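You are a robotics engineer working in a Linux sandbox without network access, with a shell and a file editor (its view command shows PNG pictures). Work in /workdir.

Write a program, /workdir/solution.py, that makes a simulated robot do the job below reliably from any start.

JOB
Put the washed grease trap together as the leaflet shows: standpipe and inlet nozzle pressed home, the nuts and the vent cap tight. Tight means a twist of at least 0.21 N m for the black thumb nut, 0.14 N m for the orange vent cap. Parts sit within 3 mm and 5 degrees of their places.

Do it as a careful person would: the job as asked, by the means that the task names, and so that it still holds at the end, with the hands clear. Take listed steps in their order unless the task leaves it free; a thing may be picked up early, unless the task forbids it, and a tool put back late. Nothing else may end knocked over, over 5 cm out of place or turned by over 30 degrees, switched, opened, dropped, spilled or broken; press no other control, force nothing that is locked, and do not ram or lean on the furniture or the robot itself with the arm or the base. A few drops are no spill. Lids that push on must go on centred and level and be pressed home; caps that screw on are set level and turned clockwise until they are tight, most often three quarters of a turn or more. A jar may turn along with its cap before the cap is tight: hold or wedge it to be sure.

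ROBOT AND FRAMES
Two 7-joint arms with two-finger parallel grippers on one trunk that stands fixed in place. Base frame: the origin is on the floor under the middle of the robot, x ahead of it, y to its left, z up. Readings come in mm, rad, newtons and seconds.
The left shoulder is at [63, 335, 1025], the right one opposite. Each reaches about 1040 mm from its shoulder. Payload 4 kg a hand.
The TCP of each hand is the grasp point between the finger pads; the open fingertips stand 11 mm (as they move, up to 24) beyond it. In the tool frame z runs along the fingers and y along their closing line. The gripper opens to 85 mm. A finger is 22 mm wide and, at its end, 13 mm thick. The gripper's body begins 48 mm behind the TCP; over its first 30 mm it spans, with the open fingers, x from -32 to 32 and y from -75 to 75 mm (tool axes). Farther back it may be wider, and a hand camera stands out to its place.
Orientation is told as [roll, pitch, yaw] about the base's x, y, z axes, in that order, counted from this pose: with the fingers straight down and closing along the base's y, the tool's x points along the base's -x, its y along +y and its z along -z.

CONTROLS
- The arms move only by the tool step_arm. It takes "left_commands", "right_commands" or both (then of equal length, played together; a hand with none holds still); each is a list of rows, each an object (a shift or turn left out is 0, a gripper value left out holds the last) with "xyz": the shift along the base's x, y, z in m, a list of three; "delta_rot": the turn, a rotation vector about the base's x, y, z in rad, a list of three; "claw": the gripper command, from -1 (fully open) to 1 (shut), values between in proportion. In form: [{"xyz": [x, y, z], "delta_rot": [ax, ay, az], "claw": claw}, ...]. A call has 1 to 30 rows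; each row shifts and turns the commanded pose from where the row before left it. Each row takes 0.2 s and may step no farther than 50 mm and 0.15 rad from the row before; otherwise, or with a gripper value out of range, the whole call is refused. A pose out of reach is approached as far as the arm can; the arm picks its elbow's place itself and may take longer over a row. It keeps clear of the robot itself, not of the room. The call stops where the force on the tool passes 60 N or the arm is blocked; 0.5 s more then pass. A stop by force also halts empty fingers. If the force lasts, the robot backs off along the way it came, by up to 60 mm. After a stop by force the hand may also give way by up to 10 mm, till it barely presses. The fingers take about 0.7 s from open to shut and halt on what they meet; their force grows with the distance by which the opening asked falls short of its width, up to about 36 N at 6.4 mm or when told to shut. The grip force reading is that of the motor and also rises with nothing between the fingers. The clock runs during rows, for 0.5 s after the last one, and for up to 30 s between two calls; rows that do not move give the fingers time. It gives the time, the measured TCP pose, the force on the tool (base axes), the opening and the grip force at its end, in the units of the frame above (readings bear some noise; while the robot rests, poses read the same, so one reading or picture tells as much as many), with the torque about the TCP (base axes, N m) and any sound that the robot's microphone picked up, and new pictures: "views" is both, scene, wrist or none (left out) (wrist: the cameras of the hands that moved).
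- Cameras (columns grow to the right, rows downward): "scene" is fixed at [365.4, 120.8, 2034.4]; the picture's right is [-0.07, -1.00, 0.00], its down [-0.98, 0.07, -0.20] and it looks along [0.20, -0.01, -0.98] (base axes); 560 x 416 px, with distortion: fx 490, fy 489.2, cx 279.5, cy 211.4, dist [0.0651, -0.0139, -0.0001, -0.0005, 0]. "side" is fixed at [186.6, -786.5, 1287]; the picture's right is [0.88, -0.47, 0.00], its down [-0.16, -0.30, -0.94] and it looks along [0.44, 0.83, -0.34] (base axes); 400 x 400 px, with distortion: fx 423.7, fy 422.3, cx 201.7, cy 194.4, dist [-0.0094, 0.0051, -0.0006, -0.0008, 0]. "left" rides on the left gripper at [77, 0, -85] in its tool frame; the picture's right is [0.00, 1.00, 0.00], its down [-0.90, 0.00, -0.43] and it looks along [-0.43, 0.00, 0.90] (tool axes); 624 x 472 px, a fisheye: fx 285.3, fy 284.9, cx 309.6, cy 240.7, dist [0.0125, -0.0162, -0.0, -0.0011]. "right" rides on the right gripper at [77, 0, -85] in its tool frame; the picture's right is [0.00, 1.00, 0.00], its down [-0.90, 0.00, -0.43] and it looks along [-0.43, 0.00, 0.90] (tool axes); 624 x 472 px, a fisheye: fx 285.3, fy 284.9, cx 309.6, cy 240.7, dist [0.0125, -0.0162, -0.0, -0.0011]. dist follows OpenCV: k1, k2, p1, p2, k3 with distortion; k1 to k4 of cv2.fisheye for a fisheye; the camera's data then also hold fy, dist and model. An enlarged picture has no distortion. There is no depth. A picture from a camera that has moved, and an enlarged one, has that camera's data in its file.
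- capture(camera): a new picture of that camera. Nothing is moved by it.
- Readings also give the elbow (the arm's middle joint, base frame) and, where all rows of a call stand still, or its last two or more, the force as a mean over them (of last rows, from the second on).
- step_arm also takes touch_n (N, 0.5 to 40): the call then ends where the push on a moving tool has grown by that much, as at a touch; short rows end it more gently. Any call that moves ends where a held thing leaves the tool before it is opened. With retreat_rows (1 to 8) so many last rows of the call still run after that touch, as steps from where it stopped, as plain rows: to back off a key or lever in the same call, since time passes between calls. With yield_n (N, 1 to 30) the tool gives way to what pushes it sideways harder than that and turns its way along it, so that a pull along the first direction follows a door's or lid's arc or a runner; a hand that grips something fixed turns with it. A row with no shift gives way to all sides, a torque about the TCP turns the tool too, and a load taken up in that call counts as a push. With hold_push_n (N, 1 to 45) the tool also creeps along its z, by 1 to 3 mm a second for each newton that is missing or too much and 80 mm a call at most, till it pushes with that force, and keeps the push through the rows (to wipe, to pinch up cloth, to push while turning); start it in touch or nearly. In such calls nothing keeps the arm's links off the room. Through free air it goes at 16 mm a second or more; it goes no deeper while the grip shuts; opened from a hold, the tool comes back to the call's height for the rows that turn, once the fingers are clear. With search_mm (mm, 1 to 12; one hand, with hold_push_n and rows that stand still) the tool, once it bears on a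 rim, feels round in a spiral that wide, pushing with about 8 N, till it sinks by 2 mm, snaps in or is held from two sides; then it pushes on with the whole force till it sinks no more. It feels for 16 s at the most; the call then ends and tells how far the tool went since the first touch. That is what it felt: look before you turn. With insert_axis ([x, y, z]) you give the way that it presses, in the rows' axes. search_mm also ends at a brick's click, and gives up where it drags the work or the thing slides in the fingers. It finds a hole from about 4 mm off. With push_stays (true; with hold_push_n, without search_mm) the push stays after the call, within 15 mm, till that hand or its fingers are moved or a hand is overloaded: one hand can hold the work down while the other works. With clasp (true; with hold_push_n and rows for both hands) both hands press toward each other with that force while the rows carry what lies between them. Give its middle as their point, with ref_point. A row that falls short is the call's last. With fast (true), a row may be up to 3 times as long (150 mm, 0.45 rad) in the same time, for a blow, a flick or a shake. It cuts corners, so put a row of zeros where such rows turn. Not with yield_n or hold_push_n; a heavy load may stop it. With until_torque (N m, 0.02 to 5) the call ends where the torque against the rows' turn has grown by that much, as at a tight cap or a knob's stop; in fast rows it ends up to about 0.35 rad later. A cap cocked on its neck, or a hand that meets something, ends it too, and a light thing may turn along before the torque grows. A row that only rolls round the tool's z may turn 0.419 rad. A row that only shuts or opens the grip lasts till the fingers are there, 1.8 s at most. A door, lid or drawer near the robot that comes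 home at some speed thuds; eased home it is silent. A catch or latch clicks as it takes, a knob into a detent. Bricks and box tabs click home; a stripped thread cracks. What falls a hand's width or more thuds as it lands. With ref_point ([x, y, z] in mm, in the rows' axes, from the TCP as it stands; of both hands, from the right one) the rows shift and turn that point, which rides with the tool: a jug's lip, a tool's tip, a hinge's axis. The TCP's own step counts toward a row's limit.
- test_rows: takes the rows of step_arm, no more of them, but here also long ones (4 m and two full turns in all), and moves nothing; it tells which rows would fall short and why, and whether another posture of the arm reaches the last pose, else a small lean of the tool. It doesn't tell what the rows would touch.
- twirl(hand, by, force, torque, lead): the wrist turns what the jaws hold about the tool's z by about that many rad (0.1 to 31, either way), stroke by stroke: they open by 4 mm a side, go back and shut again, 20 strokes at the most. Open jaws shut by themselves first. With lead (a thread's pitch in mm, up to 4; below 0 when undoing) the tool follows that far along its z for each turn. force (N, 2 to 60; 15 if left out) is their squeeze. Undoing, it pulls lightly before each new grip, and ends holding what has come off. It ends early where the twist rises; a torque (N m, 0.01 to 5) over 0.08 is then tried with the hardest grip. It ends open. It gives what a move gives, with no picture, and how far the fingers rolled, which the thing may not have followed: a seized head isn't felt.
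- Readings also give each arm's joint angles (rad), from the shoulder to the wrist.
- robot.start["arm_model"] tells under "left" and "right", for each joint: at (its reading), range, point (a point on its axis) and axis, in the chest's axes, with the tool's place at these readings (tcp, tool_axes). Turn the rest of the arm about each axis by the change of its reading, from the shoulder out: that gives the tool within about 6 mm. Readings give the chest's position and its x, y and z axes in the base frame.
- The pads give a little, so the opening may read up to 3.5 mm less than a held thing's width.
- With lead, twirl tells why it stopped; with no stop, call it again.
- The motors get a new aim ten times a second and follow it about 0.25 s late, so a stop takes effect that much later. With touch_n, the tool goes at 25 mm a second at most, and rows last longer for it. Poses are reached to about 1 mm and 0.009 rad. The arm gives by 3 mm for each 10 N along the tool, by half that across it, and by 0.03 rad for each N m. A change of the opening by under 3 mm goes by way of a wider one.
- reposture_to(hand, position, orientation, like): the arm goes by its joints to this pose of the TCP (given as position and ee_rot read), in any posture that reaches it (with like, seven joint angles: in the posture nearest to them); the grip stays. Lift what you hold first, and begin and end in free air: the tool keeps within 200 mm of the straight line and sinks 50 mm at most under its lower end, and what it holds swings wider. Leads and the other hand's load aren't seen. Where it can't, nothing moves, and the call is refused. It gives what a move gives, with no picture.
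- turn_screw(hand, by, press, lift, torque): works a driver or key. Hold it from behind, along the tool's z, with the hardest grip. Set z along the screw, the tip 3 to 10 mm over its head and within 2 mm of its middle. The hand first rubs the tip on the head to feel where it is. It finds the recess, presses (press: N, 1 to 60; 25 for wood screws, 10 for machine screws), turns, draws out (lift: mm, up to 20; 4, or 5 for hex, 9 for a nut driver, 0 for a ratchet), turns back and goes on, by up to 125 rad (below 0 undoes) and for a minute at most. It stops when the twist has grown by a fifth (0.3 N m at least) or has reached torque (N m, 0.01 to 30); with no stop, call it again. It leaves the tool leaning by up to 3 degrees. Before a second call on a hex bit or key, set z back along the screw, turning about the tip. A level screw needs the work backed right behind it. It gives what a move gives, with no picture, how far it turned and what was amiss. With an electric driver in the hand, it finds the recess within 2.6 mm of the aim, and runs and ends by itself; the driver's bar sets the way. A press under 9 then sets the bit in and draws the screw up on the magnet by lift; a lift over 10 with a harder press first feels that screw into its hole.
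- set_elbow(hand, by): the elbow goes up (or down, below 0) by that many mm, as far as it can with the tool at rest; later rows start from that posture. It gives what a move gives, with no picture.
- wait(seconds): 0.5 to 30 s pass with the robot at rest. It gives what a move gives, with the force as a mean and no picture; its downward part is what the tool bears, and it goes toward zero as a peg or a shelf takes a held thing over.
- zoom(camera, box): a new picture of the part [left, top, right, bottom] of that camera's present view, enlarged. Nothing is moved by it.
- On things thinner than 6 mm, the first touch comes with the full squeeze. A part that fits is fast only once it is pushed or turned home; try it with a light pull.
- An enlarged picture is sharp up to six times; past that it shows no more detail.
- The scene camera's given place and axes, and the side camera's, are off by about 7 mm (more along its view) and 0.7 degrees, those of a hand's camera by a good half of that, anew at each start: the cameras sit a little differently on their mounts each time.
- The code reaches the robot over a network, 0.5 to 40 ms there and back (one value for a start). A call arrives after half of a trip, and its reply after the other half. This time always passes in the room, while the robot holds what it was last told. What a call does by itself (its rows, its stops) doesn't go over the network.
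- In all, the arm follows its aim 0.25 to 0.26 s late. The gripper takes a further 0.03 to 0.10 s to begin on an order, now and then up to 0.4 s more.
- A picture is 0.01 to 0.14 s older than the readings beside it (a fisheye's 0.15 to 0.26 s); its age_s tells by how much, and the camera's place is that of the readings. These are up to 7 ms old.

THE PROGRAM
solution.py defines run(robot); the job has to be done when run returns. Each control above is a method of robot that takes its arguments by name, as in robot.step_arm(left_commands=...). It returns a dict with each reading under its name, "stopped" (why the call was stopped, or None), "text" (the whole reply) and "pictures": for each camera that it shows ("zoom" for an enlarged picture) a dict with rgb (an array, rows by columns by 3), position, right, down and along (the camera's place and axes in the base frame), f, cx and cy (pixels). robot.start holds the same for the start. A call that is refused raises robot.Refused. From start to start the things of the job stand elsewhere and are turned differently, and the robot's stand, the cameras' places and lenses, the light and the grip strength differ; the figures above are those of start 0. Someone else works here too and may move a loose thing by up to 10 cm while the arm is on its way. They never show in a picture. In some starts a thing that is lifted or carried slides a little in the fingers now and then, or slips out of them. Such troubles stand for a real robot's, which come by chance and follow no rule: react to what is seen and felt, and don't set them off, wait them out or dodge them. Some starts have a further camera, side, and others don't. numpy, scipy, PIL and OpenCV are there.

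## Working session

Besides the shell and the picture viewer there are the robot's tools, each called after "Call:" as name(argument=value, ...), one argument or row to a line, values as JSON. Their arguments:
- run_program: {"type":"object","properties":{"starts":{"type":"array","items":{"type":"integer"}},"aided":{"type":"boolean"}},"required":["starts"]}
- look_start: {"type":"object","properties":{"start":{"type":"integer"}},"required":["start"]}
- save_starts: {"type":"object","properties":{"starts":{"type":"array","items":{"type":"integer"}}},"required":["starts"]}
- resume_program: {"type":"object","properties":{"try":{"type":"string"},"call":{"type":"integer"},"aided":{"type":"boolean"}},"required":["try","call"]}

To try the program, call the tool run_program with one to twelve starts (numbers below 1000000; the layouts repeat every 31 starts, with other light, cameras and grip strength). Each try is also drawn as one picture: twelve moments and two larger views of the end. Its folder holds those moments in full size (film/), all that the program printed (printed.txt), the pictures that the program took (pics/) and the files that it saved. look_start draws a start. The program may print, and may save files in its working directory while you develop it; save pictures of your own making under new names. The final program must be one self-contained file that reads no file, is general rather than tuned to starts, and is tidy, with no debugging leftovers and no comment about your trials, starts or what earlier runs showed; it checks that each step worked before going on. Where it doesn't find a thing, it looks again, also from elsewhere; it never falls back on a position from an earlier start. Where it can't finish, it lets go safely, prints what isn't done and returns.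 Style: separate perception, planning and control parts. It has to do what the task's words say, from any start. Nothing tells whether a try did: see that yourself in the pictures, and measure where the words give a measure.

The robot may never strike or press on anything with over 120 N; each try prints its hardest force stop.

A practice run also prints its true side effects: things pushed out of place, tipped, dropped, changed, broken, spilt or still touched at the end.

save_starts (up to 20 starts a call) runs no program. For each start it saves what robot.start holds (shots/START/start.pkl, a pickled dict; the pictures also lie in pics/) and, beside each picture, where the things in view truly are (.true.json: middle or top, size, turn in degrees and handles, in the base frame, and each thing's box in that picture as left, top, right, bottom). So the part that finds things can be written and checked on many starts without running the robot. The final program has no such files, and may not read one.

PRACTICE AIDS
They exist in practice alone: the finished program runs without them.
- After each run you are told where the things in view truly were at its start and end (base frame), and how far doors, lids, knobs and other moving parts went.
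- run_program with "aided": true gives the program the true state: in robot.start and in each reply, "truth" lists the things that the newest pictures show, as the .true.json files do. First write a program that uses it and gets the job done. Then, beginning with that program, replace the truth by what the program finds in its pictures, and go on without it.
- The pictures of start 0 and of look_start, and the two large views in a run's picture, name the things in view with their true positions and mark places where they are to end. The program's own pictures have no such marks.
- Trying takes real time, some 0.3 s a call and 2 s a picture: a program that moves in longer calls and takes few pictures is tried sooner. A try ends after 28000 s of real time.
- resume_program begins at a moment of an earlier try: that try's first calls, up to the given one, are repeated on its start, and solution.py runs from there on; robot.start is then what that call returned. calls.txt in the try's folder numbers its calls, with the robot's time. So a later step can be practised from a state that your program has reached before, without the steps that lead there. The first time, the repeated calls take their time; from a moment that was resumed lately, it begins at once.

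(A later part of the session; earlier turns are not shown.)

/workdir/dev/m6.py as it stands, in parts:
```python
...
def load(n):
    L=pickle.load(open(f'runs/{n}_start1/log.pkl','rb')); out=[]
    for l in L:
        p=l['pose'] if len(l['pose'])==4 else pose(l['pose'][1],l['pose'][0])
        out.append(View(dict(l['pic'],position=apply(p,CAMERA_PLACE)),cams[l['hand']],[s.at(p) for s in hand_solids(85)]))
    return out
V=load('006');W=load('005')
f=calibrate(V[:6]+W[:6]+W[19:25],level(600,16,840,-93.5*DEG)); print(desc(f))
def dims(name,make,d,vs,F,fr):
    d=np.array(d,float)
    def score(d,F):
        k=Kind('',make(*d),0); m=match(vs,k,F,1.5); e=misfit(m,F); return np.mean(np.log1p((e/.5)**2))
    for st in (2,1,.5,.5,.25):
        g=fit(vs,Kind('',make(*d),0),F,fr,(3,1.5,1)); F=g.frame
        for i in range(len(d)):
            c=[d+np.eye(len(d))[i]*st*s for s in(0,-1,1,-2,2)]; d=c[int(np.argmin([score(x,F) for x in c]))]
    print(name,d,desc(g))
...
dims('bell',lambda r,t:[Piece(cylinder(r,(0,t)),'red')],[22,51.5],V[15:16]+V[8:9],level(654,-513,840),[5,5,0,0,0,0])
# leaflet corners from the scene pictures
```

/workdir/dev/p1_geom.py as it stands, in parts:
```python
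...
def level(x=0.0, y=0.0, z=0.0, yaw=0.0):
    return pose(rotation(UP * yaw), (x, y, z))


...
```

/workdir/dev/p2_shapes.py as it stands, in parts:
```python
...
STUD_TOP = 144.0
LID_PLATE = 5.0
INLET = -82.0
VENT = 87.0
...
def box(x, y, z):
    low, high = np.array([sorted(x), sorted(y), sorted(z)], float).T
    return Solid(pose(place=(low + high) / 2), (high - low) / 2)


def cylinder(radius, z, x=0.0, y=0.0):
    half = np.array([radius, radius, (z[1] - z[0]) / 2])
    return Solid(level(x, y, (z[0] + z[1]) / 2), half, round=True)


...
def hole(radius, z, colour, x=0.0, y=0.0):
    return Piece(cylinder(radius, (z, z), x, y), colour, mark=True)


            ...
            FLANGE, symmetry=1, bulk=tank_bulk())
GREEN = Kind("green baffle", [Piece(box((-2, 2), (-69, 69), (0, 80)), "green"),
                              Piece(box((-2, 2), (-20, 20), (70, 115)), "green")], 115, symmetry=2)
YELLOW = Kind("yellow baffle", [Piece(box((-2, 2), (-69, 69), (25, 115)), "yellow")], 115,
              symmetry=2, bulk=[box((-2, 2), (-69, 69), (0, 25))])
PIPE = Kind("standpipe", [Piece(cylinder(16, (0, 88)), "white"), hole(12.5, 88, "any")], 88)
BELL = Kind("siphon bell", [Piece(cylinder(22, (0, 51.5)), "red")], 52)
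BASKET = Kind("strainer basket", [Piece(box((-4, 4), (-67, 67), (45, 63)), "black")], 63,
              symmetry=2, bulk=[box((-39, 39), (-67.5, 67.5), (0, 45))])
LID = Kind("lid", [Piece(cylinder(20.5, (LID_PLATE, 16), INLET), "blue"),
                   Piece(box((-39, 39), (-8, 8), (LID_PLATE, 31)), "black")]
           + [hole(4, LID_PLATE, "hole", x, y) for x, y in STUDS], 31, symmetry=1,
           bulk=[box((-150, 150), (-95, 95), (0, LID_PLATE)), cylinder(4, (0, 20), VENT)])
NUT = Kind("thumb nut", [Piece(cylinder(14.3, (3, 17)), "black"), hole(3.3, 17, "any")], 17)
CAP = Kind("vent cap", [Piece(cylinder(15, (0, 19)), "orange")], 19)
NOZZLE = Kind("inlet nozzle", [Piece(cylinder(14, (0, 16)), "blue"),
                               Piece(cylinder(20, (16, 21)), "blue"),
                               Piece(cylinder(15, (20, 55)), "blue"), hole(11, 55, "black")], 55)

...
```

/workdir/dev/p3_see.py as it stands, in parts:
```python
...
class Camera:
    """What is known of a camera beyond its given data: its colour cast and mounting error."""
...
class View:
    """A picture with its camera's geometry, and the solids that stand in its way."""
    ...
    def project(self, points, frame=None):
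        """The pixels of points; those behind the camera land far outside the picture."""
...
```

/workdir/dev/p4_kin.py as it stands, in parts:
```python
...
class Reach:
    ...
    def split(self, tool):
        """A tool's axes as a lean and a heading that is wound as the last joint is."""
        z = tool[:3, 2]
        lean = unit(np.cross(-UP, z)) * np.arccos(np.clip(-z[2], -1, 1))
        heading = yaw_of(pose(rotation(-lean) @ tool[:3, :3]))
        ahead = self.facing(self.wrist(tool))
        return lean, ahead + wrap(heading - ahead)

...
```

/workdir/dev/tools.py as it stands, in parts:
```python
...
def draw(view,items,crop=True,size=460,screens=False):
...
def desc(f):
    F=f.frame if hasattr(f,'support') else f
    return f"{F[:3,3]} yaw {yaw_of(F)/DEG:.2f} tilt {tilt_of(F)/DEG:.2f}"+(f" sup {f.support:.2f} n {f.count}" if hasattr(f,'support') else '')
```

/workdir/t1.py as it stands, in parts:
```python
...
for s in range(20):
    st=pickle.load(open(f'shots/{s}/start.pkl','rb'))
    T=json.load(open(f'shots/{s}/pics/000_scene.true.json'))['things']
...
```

```bash
cd /workdir; python3 - <<'E'
s=open('dev/p2_shapes.py').read()
s=s.replace('(0, 80)), "green")','(0, 69)), "green")').replace('(-20, 20), (70, 115)','(-18, 18), (60, 114.5)').replace('(25, 115)','(30, 115)').replace('(0, 25))])','(0, 30))])')
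s=s.replace('LID_PLATE = 5.0','LID_PLATE = 6.0').replace('INLET = -82.0','INLET = -83.2').replace('cylinder(20.5,','cylinder(20,').replace('box((-39, 39), (-8, 8)','box((-39.7, 39.7), (-7, 7)')
s=s.replace('cylinder(14, (0, 16))','cylinder(13.3, (0, 13))').replace('cylinder(20, (16, 21))','cylinder(20, (12, 18))').replace('cylinder(15, (20, 55))','cylinder(15.2, (17, 52))').replace('hole(11, 55,','hole(11, 54.5,')
s=s.replace('(0, 51.5)','(0, 50.5)').replace('cylinder(14.3, (3, 17))','cylinder(14.3, (4, 17))').replace('cylinder(15, (0, 19))','cylinder(14.9, (2, 18.3))')
s=s.replace('box((-4, 4), (-67, 67), (45, 63))','box((-4.8, 4.8), (-66, 66), (48, 62.5))')
open('dev/p2_shapes.py','w').write(s)
E
cat > dev/m7.py <<'E'
exec(open('dev/m6.py').read().split('def dims')[0])
def ortho(v,z,xr,yr,s):
    Y,X=np.meshgrid(np.arange(yr[1],yr[0],-1/s),np.arange(xr[1],xr[0],-1/s))
    uv=v.project(np.stack([X,Y,X*0+z],-1)).astype(np.float32); im=cv2.remap(v.data['rgb'],uv[...,0],uv[...,1],cv2.INTER_LINEAR)
    for gx in range(xr[0],xr[1],50):
        for gy in range(yr[0],yr[1],50):
            p=(int((yr[1]-gy)*s),int((xr[1]-gx)*s)); cv2.drawMarker(im,p,(0,255,0),cv2.MARKER_CROSS,5)
            cv2.putText(im,str(gx),(0,p[1]),0,.35,(255,0,255)); cv2.putText(im,str(gy),(p[0]-10,10),0,.35,(255,0,255))
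    return im
st=pickle.load(open('shots/1/start.pkl','rb'))
pic=json.load(open('runs/004_start1/pics/019_scene.json')); pic['rgb']=cv2.imread('runs/004_start1/pics/019_scene.png')[...,::-1].copy()
sc=View(pic,Camera(pic))
a=ortho(sc,846,(400,1200),(-700,800),.9)
g=fit(V[10:13]+V[8:9],BASKET,level(732,-250,844,0),[5,5,1,0,0,.05]); print(desc(g))
cv2.imwrite('v/a.png',np.vstack([a,np.hstack([draw(V[i],[(BASKET,g.frame)],size=450) for i in(10,11,12)])])[...,::-1])
# leaflet corners from several scene cameras, in start 1's frame
offs={1:(0,0),2:(50,-100),9:(50,0),18:(0,0),13:(0,-100),8:(0,-100),5:(0,0),6:(0,-50),19:(0,0)}
rays=[]
for s,o in offs.items():
    p=pickle.load(open(f'shots/{s}/start.pkl','rb'))['pictures']['scene']; v=View(p,Camera(p))
    m=(v.rgb.min(2)>150).astype(np.uint8); m=cv2.morphologyEx(m,cv2.MORPH_CLOSE,np.ones((3,3)))
    c=v.project([850+o[0],o[1],930]); cs,_=cv2.findContours(cv2.morphologyEx(m,cv2.MORPH_OPEN,np.ones((3,3))),cv2.RETR_EXTERNAL,cv2.CHAIN_APPROX_NONE)
    cs=[k for k in cs if cv2.pointPolygonTest(k,tuple(map(float,c)),False)>0]
    if cs:
        q=cv2.approxPolyDP(cv2.convexHull(cs[0]),6,True)[:,0]
        if len(q)==4: rays.append((v,np.array([*o,0]),q))
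for X in([790,200,840],[790,-200,840],[980,200,1070],[980,-200,1070]):
    def res(X): return np.concatenate([(lambda d:d[np.argmin(np.linalg.norm(d,axis=1))])(q-v.project(X+o)) for v,o,q in rays])
    r=least_squares(res,X,loss='cauchy',f_scale=4); print(len(rays),r.x,np.median(abs(r.fun)))
E
python3 dev/m7.py
```

```text
[599.18  16.06 840.  ] yaw -93.58 tilt 0.00 sup 0.98 n 2879
[ 732.22 -249.6   843.76] yaw -0.12 tilt 0.00 sup 0.88 n 478
4 [789.38 200.28 843.87] 1.5593414990944439
4 [ 782.88 -211.65  856.67] 1.4333317912948758
4 [ 928.24  202.77 1113.12] 0.9863080906633854
4 [ 919.1  -207.46 1131.87] 1.1322783164946912
```

View /workdir/v/a.png

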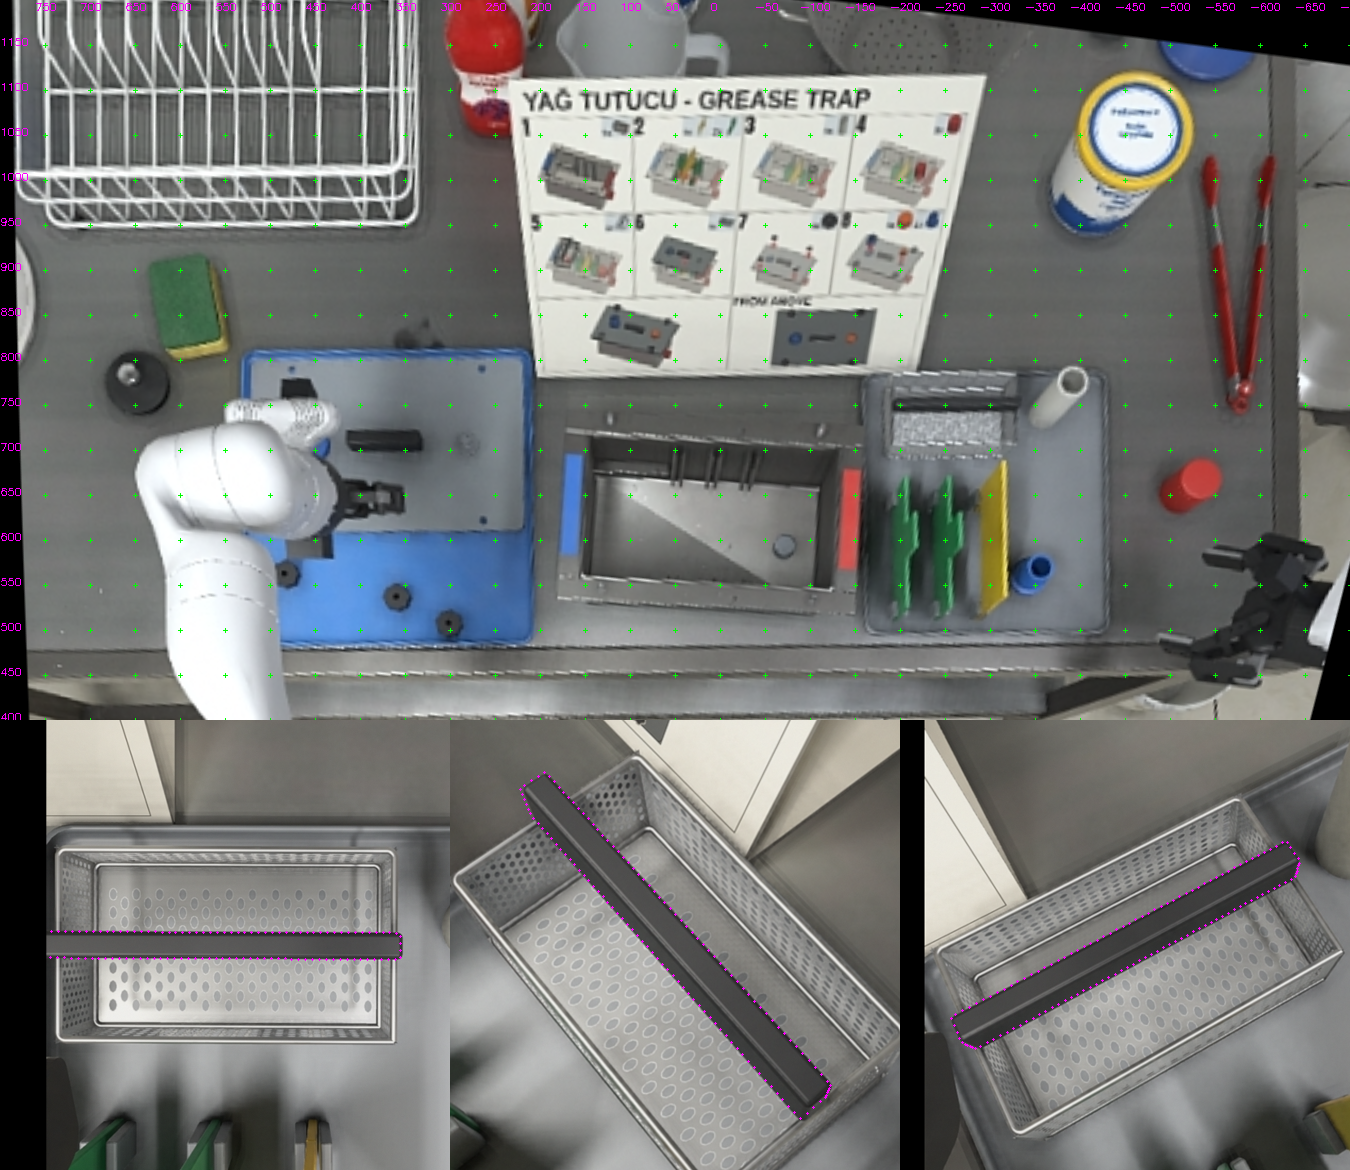

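```bash
cd /workdir; ls; ls dev; wc -l dev/p*.py
```

```text
__pycache__
dev
mont.py
pics
runs
shots
solution.py
start0
t1.py
v
build.sh
m0.py
m1.py
m2.py
m3.py
m4.py
m5.py
m6.py
m7.py
mont.py
p1_geom.py
p2_shapes.py
p3_see.py
p4_kin.py
p6_ctrl.py
tools.py
x0.py
x1.py
x2.py
x5.npy
  107 dev/p1_geom.py
  164 dev/p2_shapes.py
  280 dev/p3_see.py
  100 dev/p4_kin.py
   85 dev/p6_ctrl.py
  736 total
```

```bash
cd /workdir; cat dev/p1_geom.py dev/p2_shapes.py
```

```text
"""Puts the grease trap together as its leaflet shows.

The file has five parts: geometry, the shapes of the parts, perception, planning
and control; the job at the end strings them together. Lengths are in mm, angles
in rad, and a pose is a 4 x 4 matrix in the robot's base frame.
"""
import itertools
from dataclasses import dataclass, field

import cv2
import numpy as np
from scipy.ndimage import gaussian_filter1d, map_coordinates
from scipy.optimize import least_squares
from scipy.spatial.transform import Rotation

# ---------------------------------------------------------------------------
# Geometry
# ---------------------------------------------------------------------------

HANDS = ("left", "right")
UP = np.array([0.0, 0.0, 1.0])
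DEG = np.pi / 180
FINGERS_DOWN = np.diag([1.0, -1.0, -1.0])
READING_ZERO = np.diag([-1.0, 1.0, -1.0])


class Failure(Exception):
    """A step did not work; the message says which and how."""


def unit(v):
    v = np.asarray(v, float)
    return v / np.maximum(np.linalg.norm(v, axis=-1, keepdims=True), 1e-9)


def length(v):
    return float(np.linalg.norm(v))


def wrap(angle):
    return (angle + np.pi) % (2 * np.pi) - np.pi


def bearing(v):
    return float(np.arctan2(v[1], v[0]))


def rotation(vector):
    return cv2.Rodrigues(np.asarray(vector, float))[0]


def turn_between(a, b):
    """The rotation vector, in base axes, that takes pose a to pose b."""
    return Rotation.from_matrix(b[:3, :3] @ a[:3, :3].T).as_rotvec()


def pose(axes=np.eye(3), place=(0, 0, 0)):
    matrix = np.eye(4)
    matrix[:3, :3] = axes
    matrix[:3, 3] = place
    return matrix


def level(x=0.0, y=0.0, z=0.0, yaw=0.0):
    return pose(rotation(UP * yaw), (x, y, z))


def inverse(frame):
    return pose(frame[:3, :3].T, -frame[:3, :3].T @ frame[:3, 3])


def apply(frame, points):
    return np.asarray(points, float) @ frame[:3, :3].T + frame[:3, 3]


def shifted(frame, shift):
    return pose(frame[:3, :3], frame[:3, 3] + shift)


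def raised(frame, height):
    return shifted(frame, UP * height)


def turned(frame, vector, about):
    """The pose after a turn (a rotation vector in base axes) about a point."""
    turn = rotation(vector)
    return pose(turn @ frame[:3, :3], about + turn @ (frame[:3, 3] - about))


def yaw_of(frame):
    return bearing(frame[:3, 0])


def tilt_of(frame):
    return float(np.arccos(np.clip(frame[2, 2], -1, 1)))


def tool_axes(heading, lean=0.0):
    """Fingers down, the camera on the side of heading, the fingers leaning that way."""
    return rotation(UP * heading) @ rotation([0, -lean, 0]) @ FINGERS_DOWN


def between(a, b, share):
    axes = rotation(turn_between(a, b) * share) @ a[:3, :3]
    return pose(axes, a[:3, 3] + share * (b[:3, 3] - a[:3, 3]))


# ---------------------------------------------------------------------------
# Shapes. A part's frame lies in the middle of its foot, with z up. The tank's
# and the lid's x points to the outlet (red) end; a baffle's x is across it.
# ---------------------------------------------------------------------------

BENCH = 840.0
TRAY = BENCH + 4
FLANGE = 126.0
TANK_FLOOR = 3.0
SLOTS = (-34.0, 4.0, 42.0)
SPIGOT = 87.0
LEDGE = 52.0
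BASKET_PLACE = -85.0
STUDS = [(x, y) for x in (-105.0, 105.0) for y in (-84.0, 84.0)]
STUD_TOP = 144.0
LID_PLATE = 6.0
INLET = -83.2
VENT = 87.0


@dataclass
class Solid:
    """A box, or an upright cylinder inscribed in that box."""

    frame: np.ndarray
    half: np.ndarray
    round: bool = False

    def at(self, frame):
        return Solid(frame @ self.frame, self.half, self.round)

    def corners(self):
        if self.round:
            angles = np.arange(40) * np.pi / 20
            plan = np.column_stack([np.cos(angles), np.sin(angles)])
        else:
            plan = np.array([[1, 1], [-1, 1], [-1, -1], [1, -1]])
        points = [np.column_stack([plan, np.full(len(plan), z)]) for z in (-1, 1)]
        return apply(self.frame, np.vstack(points) * self.half)

    def skin(self, pitch=9.0):
        """Points spread over the surface."""
        counts = np.ceil(2 * self.half / pitch).astype(int) + 1
        grid = np.array(list(itertools.product(*[np.linspace(-1, 1, n) for n in counts])))
        grid = grid[np.abs(grid).max(axis=1) > 0.999]
        if self.round:
            square = np.abs(grid[:, :2]).max(axis=1, keepdims=True)
            grid[:, :2] = unit(grid[:, :2]) * square
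        return apply(self.frame, grid * self.half)

    def distance(self, points):
        local = np.abs((points - self.frame[:3, 3]) @ self.frame[:3, :3])
        if self.round:
            radial = np.hypot(local[:, 0], local[:, 1]) - self.half[0]
            over = np.column_stack([radial, local[:, 2] - self.half[2]])
        else:
            over = local - self.half
        return np.linalg.norm(np.maximum(over, 0), axis=1) + np.minimum(over.max(axis=1), 0)

    def hides(self, eye, points):
        """Which points lie behind this solid's box, as seen from the eye."""
        axes = self.frame[:3, :3]
        start, way = (eye - self.frame[:3, 3]) @ axes, (points - eye) @ axes + 1e-9
        one, other = (-self.half - start) / way, (self.half - start) / way
        enter = np.minimum(one, other).max(axis=1)
        leave = np.maximum(one, other).min(axis=1)
        return (enter < leave) & (enter > 0) & (enter < 0.995)


def box(x, y, z):
    low, high = np.array([sorted(x), sorted(y), sorted(z)], float).T
    return Solid(pose(place=(low + high) / 2), (high - low) / 2)


def cylinder(radius, z, x=0.0, y=0.0):
    half = np.array([radius, radius, (z[1] - z[0]) / 2])
    return Solid(level(x, y, (z[0] + z[1]) / 2), half, round=True)


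@dataclass
class Piece:
    """A convex piece of a part, with the colour by which its outline shows."""

    solid: Solid
    colour: str
    mark: bool = False


@dataclass
class Kind:
    """How a kind of part looks, and the room that it takes."""

    name: str
    pieces: list
    height: float
    symmetry: int = 0
    bulk: list = field(default_factory=list)

    def __post_init__(self):
        self.bulk = self.bulk + [piece.solid for piece in self.pieces if not piece.mark]


def hole(radius, z, colour, x=0.0, y=0.0):
    return Piece(cylinder(radius, (z, z), x, y), colour, mark=True)


def tank_bulk():
    solids = [box((-128, 128), (-73, 73), (0, TANK_FLOOR)), cylinder(18, (10, 46), 140)]
    for side in (-1, 1):
        solids += [box((-128, 128), (71 * side, 73 * side), (0, FLANGE)),
                   box((126 * side, 128 * side), (-73, 73), (0, FLANGE)),
                   box((-150, 150), (71 * side, 95 * side), (FLANGE - 4, FLANGE)),
                   box((126 * side, 150 * side), (-95, 95), (FLANGE - 4, FLANGE))]
    return solids + [cylinder(3, (FLANGE, STUD_TOP), x, y) for x, y in STUDS]


TANK = Kind("tank", [Piece(box((131, 148), (-50, 50), (FLANGE, FLANGE)), "red", mark=True),
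                     Piece(box((-148, -131), (-50, 50), (FLANGE, FLANGE)), "blue", mark=True)],
            FLANGE, symmetry=1, bulk=tank_bulk())
GREEN = Kind("green baffle", [Piece(box((-2, 2), (-69, 69), (0, 69)), "green"),
                              Piece(box((-2, 2), (-18, 18), (60, 114.5)), "green")], 115, symmetry=2)
YELLOW = Kind("yellow baffle", [Piece(box((-2, 2), (-69, 69), (30, 115)), "yellow")], 115,
              symmetry=2, bulk=[box((-2, 2), (-69, 69), (0, 30))])
PIPE = Kind("standpipe", [Piece(cylinder(16, (0, 88)), "white"), hole(12.5, 88, "any")], 88)
BELL = Kind("siphon bell", [Piece(cylinder(22, (0, 50.5)), "red")], 52)
BASKET = Kind("strainer basket", [Piece(box((-4.8, 4.8), (-66, 66), (48, 62.5)), "black")], 63,
              symmetry=2, bulk=[box((-39, 39), (-67.5, 67.5), (0, 45))])
LID = Kind("lid", [Piece(cylinder(20, (LID_PLATE, 16), INLET), "blue"),
                   Piece(box((-39.7, 39.7), (-7, 7), (LID_PLATE, 31)), "black")]
           + [hole(4, LID_PLATE, "hole", x, y) for x, y in STUDS], 31, symmetry=1,
           bulk=[box((-150, 150), (-95, 95), (0, LID_PLATE)), cylinder(4, (0, 20), VENT)])
NUT = Kind("thumb nut", [Piece(cylinder(14.3, (4, 17)), "black"), hole(3.3, 17, "any")], 17)
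CAP = Kind("vent cap", [Piece(cylinder(14.9, (2, 18.3)), "orange")], 19)
NOZZLE = Kind("inlet nozzle", [Piece(cylinder(13.3, (0, 13)), "blue"),
                               Piece(cylinder(20, (12, 18)), "blue"),
                               Piece(cylinder(15.2, (17, 52)), "blue"), hole(11, 54.5, "black")], 55)


def fingertip(opening):
    """How far the fingertips stand beyond the TCP."""
    return np.sqrt(57.5 ** 2 - (opening / 2 - 5.5) ** 2) - 33


def finger_solids(opening):
    gap, tip = opening / 2, fingertip(opening)
    solids = []
    for side in (-1, 1):
        solids += [box((-11, 11), (gap * side, (gap + 13) * side), (tip - 38, tip)),
                   box((-14, 14), (gap * side, (gap + 21) * side), (tip - 46, tip - 30)),
                   box((-20, 20), (gap * side, (gap + 32) * side), (tip - 60, tip - 42))]
    return solids


def hand_solids(opening):
    """The gripper and the wrist in the tool frame, without the camera."""
    knuckle = max(opening / 2 + 32, 62)
    return finger_solids(opening) + [box((-20, 20), (-knuckle, knuckle), (-90, -44)),
                                     box((-32, 32), (-42, 42), (-78, -48)),
                                     cylinder(42, (-150, -78)), cylinder(48, (-330, -150))]


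CAMERA_BODY = box((30, 102), (-24, 24), (-150, -74))
```

```bash
cd /workdir; cat dev/p3_see.py
```

```text
# ---------------------------------------------------------------------------
# Perception
# ---------------------------------------------------------------------------

HUES = {"red": (0, 11), "orange": (23, 9), "yellow": (49, 11), "green": (140, 30),
        "blue": (216, 28)}
CAMERA_ERROR = np.array([4.0, 4.0, 6.0, 0.007, 0.007, 0.007])


def nudge(six):
    """A small shift and turn as a pose."""
    return pose(rotation(six[3:]), six[:3])


def white_balance(rgb):
    """Gains that make the steel and the tiles grey."""
    pixels = rgb[::3, ::3].reshape(-1, 3).astype(np.float32)
    pixels = pixels[(pixels.min(axis=1) > 45) & (pixels.max(axis=1) < 190)]
    pixels = pixels[np.ptp(pixels, axis=1) < 0.25 * pixels.max(axis=1)]
    if len(pixels) < 200:
        return np.ones(3, np.float32)
    return 1 / np.median(pixels / pixels.mean(axis=1, keepdims=True), axis=0)


class Camera:
    """What is known of a camera beyond its given data: its colour cast and mounting error."""

    def __init__(self, picture=None):
        self.gains = np.ones(3, np.float32) if picture is None else white_balance(picture["rgb"])
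        self.error = np.zeros(6)


class View:
    """A picture with its camera's geometry, and the solids that stand in its way."""

    def __init__(self, picture, camera, screens=()):
        self.data = picture
        self.camera = camera
        self.screens = list(screens)
        self.rgb = picture["rgb"].astype(np.float32) * camera.gains
        axes = np.column_stack([picture[name] for name in ("right", "down", "along")])
        self.given = pose(Rotation.from_matrix(axes).as_matrix(), picture["position"])
        self.channels = {}

    @property
    def frame(self):
        return self.given @ nudge(self.camera.error)

    @property
    def eye(self):
        return self.frame[:3, 3]

    def project(self, points, frame=None):
        """The pixels of points; those behind the camera land far outside the picture."""
        frame = self.frame if frame is None else frame
        local = (np.asarray(points) - frame[:3, 3]) @ frame[:3, :3]
        depth = np.maximum(local[..., 2], 1e-3)
        x, y = local[..., 0] / depth, local[..., 1] / depth
        data = self.data
        if data.get("model") == "fisheye":
            radius = np.maximum(np.hypot(x, y), 1e-9)
            angle = np.arctan(radius)
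            scale = angle * np.polyval([*data["dist"][::-1], 1], angle ** 2) / radius
            scale = np.where(angle < 1.08, scale, 100.0)
            x, y = x * scale, y * scale
        elif data.get("model") == "radial":
            k1, k2, p1, p2, k3 = data["dist"]
            r2 = np.minimum(x * x + y * y, 1.0)
            scale = 1 + r2 * (k1 + r2 * (k2 + r2 * k3))
            x, y = (x * scale + 2 * p1 * x * y + p2 * (r2 + 2 * x * x),
                    y * scale + p1 * (r2 + 2 * y * y) + 2 * p2 * x * y)
        return np.stack([data["cx"] + data["f"] * x,
                         data["cy"] + data.get("fy", data["f"]) * y], axis=-1)

    def contains(self, pixels, border=3):
        rows, columns = self.rgb.shape[:2]
        return ((pixels > border) & (pixels < [columns - 1 - border, rows - 1 - border])).all(-1)

    def sees(self, points):
        seen = self.contains(self.project(points))
        eye = self.eye
        for solid in self.screens:
            seen &= ~solid.hides(eye, points)
        return seen

    def pixels_per_mm(self, point):
        return self.data["f"] / length(point - self.eye)

    def channel(self, colour):
        """An image that is high where that colour is; a clear step in it is about 0.5."""
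        if colour not in self.channels:
            if colour in HUES:
                hue, saturation, value = cv2.split(cv2.cvtColor(self.rgb, cv2.COLOR_RGB2HSV))
                middle, spread = HUES[colour]
                off = ((hue - middle + 180) % 360 - 180) / spread
                image = saturation * value / (value + 20) * np.exp(-0.5 * off ** 4)
            elif colour == "white":
                image = np.log(self.rgb.min(axis=2) + 15)
            elif colour == "hole":
                image = -np.log(self.rgb[..., 0] + 15)
            else:
                image = -np.log(self.rgb.max(axis=2) + 15)
            self.channels[colour] = image.astype(np.float32)
        return self.channels[colour]


@dataclass
class Outline:
    """Points along a part's outline in one view: in the part's frame, with their
    outward normals in the picture and the colours by which they show."""

    points: np.ndarray
    normals: np.ndarray
    colours: np.ndarray


def outline(view, kind, frame, spacing=2.5):
    """The visible outline of a part that lies at this pose."""
    pieces = []
    for piece in kind.pieces:
        corners = piece.solid.corners()
        pixels = np.clip(view.project(apply(frame, corners)), -1e5, 1e5).astype(np.float32)
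        order = cv2.convexHull(pixels, returnPoints=False)[:, 0]
        pieces.append((piece, corners[order], pixels[order]))
    points, normals, colours = [np.zeros((0, 3))], [np.zeros((0, 2))], []
    from_above = apply(inverse(frame), view.eye)[2]
    for piece, loop, hull in pieces:
        if len(loop) < 3 or (piece.mark and from_above < loop[0, 2] + 5):
            continue
        sides = np.roll(loop, -1, axis=0) - loop
        ends = np.cumsum(np.linalg.norm(sides, axis=1))
        count = max(16, int(ends[-1] / spacing))
        run = (np.arange(count) + 0.5) * ends[-1] / count
        index = np.searchsorted(ends, run)
        tangent = unit(sides[index])
        local = loop[index] + sides[index] - tangent * (ends[index] - run)[:, None]
        pixels = view.project(apply(frame, local))
        along = unit(view.project(apply(frame, local + 0.1 * tangent)) - pixels)
        normal = np.column_stack([along[:, 1], -along[:, 0]])
        if cv2.contourArea(hull, oriented=True) < 0:
            normal = -normal
        keep = view.sees(apply(frame, local))
        for other, other_loop, other_hull in pieces:
            lower = piece.mark and loop[0, 2] > other_loop[:, 2].max() - 1
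            if other is not piece and not other.mark and not lower and len(other_hull) > 2:
                outside = pixels + 1.5 * normal
                keep &= [cv2.pointPolygonTest(other_hull, (float(u), float(v)), False) < 0
                         for u, v in outside]
        points.append(local[keep])
        normals.append(normal[keep])
        colours += [piece.colour] * int(keep.sum())
    return Outline(np.vstack(points), np.vstack(normals), np.array(colours))


def find_edges(view, line, frame, reach):
    """For each outline point, the best edge within reach (pixels) along its normal,
    and whether there is one."""
    pixels = view.project(apply(frame, line.points))
    steps = np.arange(-reach - 2, reach + 2.01, 0.5)
    probes = pixels[:, None] + steps[:, None] * line.normals[:, None]
    fall = np.zeros(probes.shape[:2])
    for colour in set(line.colours):
        mine = line.colours == colour
        profile = map_coordinates(view.channel(colour), [probes[mine, :, 1], probes[mine, :, 0]],
                                  order=1, mode="nearest")
        slope = -2 * gaussian_filter1d(profile, 1.6, axis=1, order=1, mode="nearest")
        fall[mine] = np.abs(slope) if colour == "any" else slope
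    liked = fall * (1 - 0.4 * (steps / (reach + 2)) ** 2)
    best = np.argmax(liked[:, 2:-2], axis=1) + 2
    edges = pixels + steps[best, None] * line.normals
    return sharpened(view, edges, line.normals), fall[np.arange(len(best)), best] > 0.022


def sharpened(view, edges, normals):
    """Moves rough edge points to where the picture itself changes fastest."""
    steps = np.arange(-4, 4.01, 0.5)
    probes = (edges[:, None] + steps[:, None] * normals[:, None]).astype(np.float32)
    profile = cv2.remap(view.rgb, probes[..., 0], probes[..., 1], cv2.INTER_LINEAR,
                        borderMode=cv2.BORDER_REPLICATE)
    slope = gaussian_filter1d(profile, 1.4, axis=1, order=1, mode="nearest")
    change = unit(profile[:, 11:14].mean(axis=1) - profile[:, 3:6].mean(axis=1))
    steep = (slope * change[:, None]).sum(axis=2)
    best = np.argmax(steep[:, 5:-5], axis=1) + 5
    before, peak, after = (steep[np.arange(len(best)), best + k] for k in (-1, 0, 1))
    fine = np.clip(0.25 * (before - after) / np.minimum(before - 2 * peak + after, -1e-6), -.5, .5)
    return edges + (steps[best] + fine)[:, None] * normals


@dataclass
class Fit:
    """A pose found in pictures, the share of the visible outline that bears it out,
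    and how many outline points were visible."""

    frame: np.ndarray
    support: float
    count: int

    def good(self, support=0.6, count=20):
        return self.support >= support and self.count >= count


def match(views, kind, frame, reach_mm):
    """The edges that belong to a part's outline in each view."""
    matches = []
    for view in views:
        line = outline(view, kind, frame)
        if len(line.points):
            scale = view.pixels_per_mm(apply(frame, line.points.mean(axis=0)))
            edges, found = find_edges(view, line, frame, float(np.clip(reach_mm * scale, 2, 60)))
            matches.append((view, line, edges, found, scale))
    return matches


def misfit(matches, frame, camera_frame=lambda view: None):
    """How far, in mm, each found edge lies off the outline."""
    errors = [np.zeros(0)]
    for view, line, edges, found, scale in matches:
        pixels = view.project(apply(frame, line.points[found]), camera_frame(view))
        errors.append(((pixels - edges[found]) * line.normals[found]).sum(axis=1) / scale)
    return np.concatenate(errors)


def judged(views, kind, frame):
    matches = match(views, kind, frame, 2.0)
    count = sum(len(line.points) for _, line, *_ in matches)
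    close = sum(int((np.abs(misfit([m], frame)) < max(1.1, 1.3 / m[4])).sum()) for m in matches)
    return Fit(frame, close / max(count, 1), count)


def robust(errors, scale):
    """Errors weighed so that least squares on them shrugs off stray edges."""
    return np.sign(errors) * np.sqrt(np.log1p((errors / scale) ** 2))


def fit(views, kind, frame, freedom, reaches=(6, 3, 1.5, 1.0), pivot=None):
    """Refines a part's pose on its outline. Freedom gives how far it may be off along
    and about the pivot's axes; the pivot is the part's own frame if left out."""
    pivot = frame if pivot is None else pivot
    freedom = np.asarray(freedom, float)
    free = np.flatnonzero(freedom)
    held = inverse(pivot) @ frame

    def placed(values):
        six = np.zeros(6)
        six[free] = values * freedom[free]
        return pivot @ nudge(six) @ held

    values = np.zeros(len(free))
    for reach in reaches:
        matches = match(views, kind, placed(values), reach)
        values = least_squares(
            lambda v: np.concatenate([robust(misfit(matches, placed(v)), max(reach / 3, 0.4)), v]),
            values, diff_step=None, max_nfev=12).x
    return judged(views, kind, placed(values))


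def calibrate(views, tank):
    """Finds the mounting errors of the views' cameras together with the tank's pose."""
    cameras = list({id(view.camera): view.camera for view in views}.values())

    def unpack(values):
        errors = values[3:].reshape(-1, 6) * CAMERA_ERROR
        frame = tank @ level(values[0], values[1], 0, values[2] / 140)
        return frame, {id(camera): error for camera, error in zip(cameras, errors)}

    def residuals(values, matches, scale):
        frame, errors = unpack(values)
        off = misfit(matches, frame, lambda view: view.given @ nudge(errors[id(view.camera)]))
        return np.concatenate([robust(off, scale), values[3:]])

    values = np.concatenate([np.zeros(3)] + [camera.error / CAMERA_ERROR for camera in cameras])
    for reach in (12, 8, 5, 3, 1.5, 1.0):
        matches = match(views, TANK, unpack(values)[0], reach)
        values = least_squares(residuals, values, args=(matches, max(reach / 3, 0.4)),
                               max_nfev=20).x
        for camera in cameras:
            camera.error = unpack(values)[1][id(camera)]
    return judged(views, TANK, unpack(values)[0])
```

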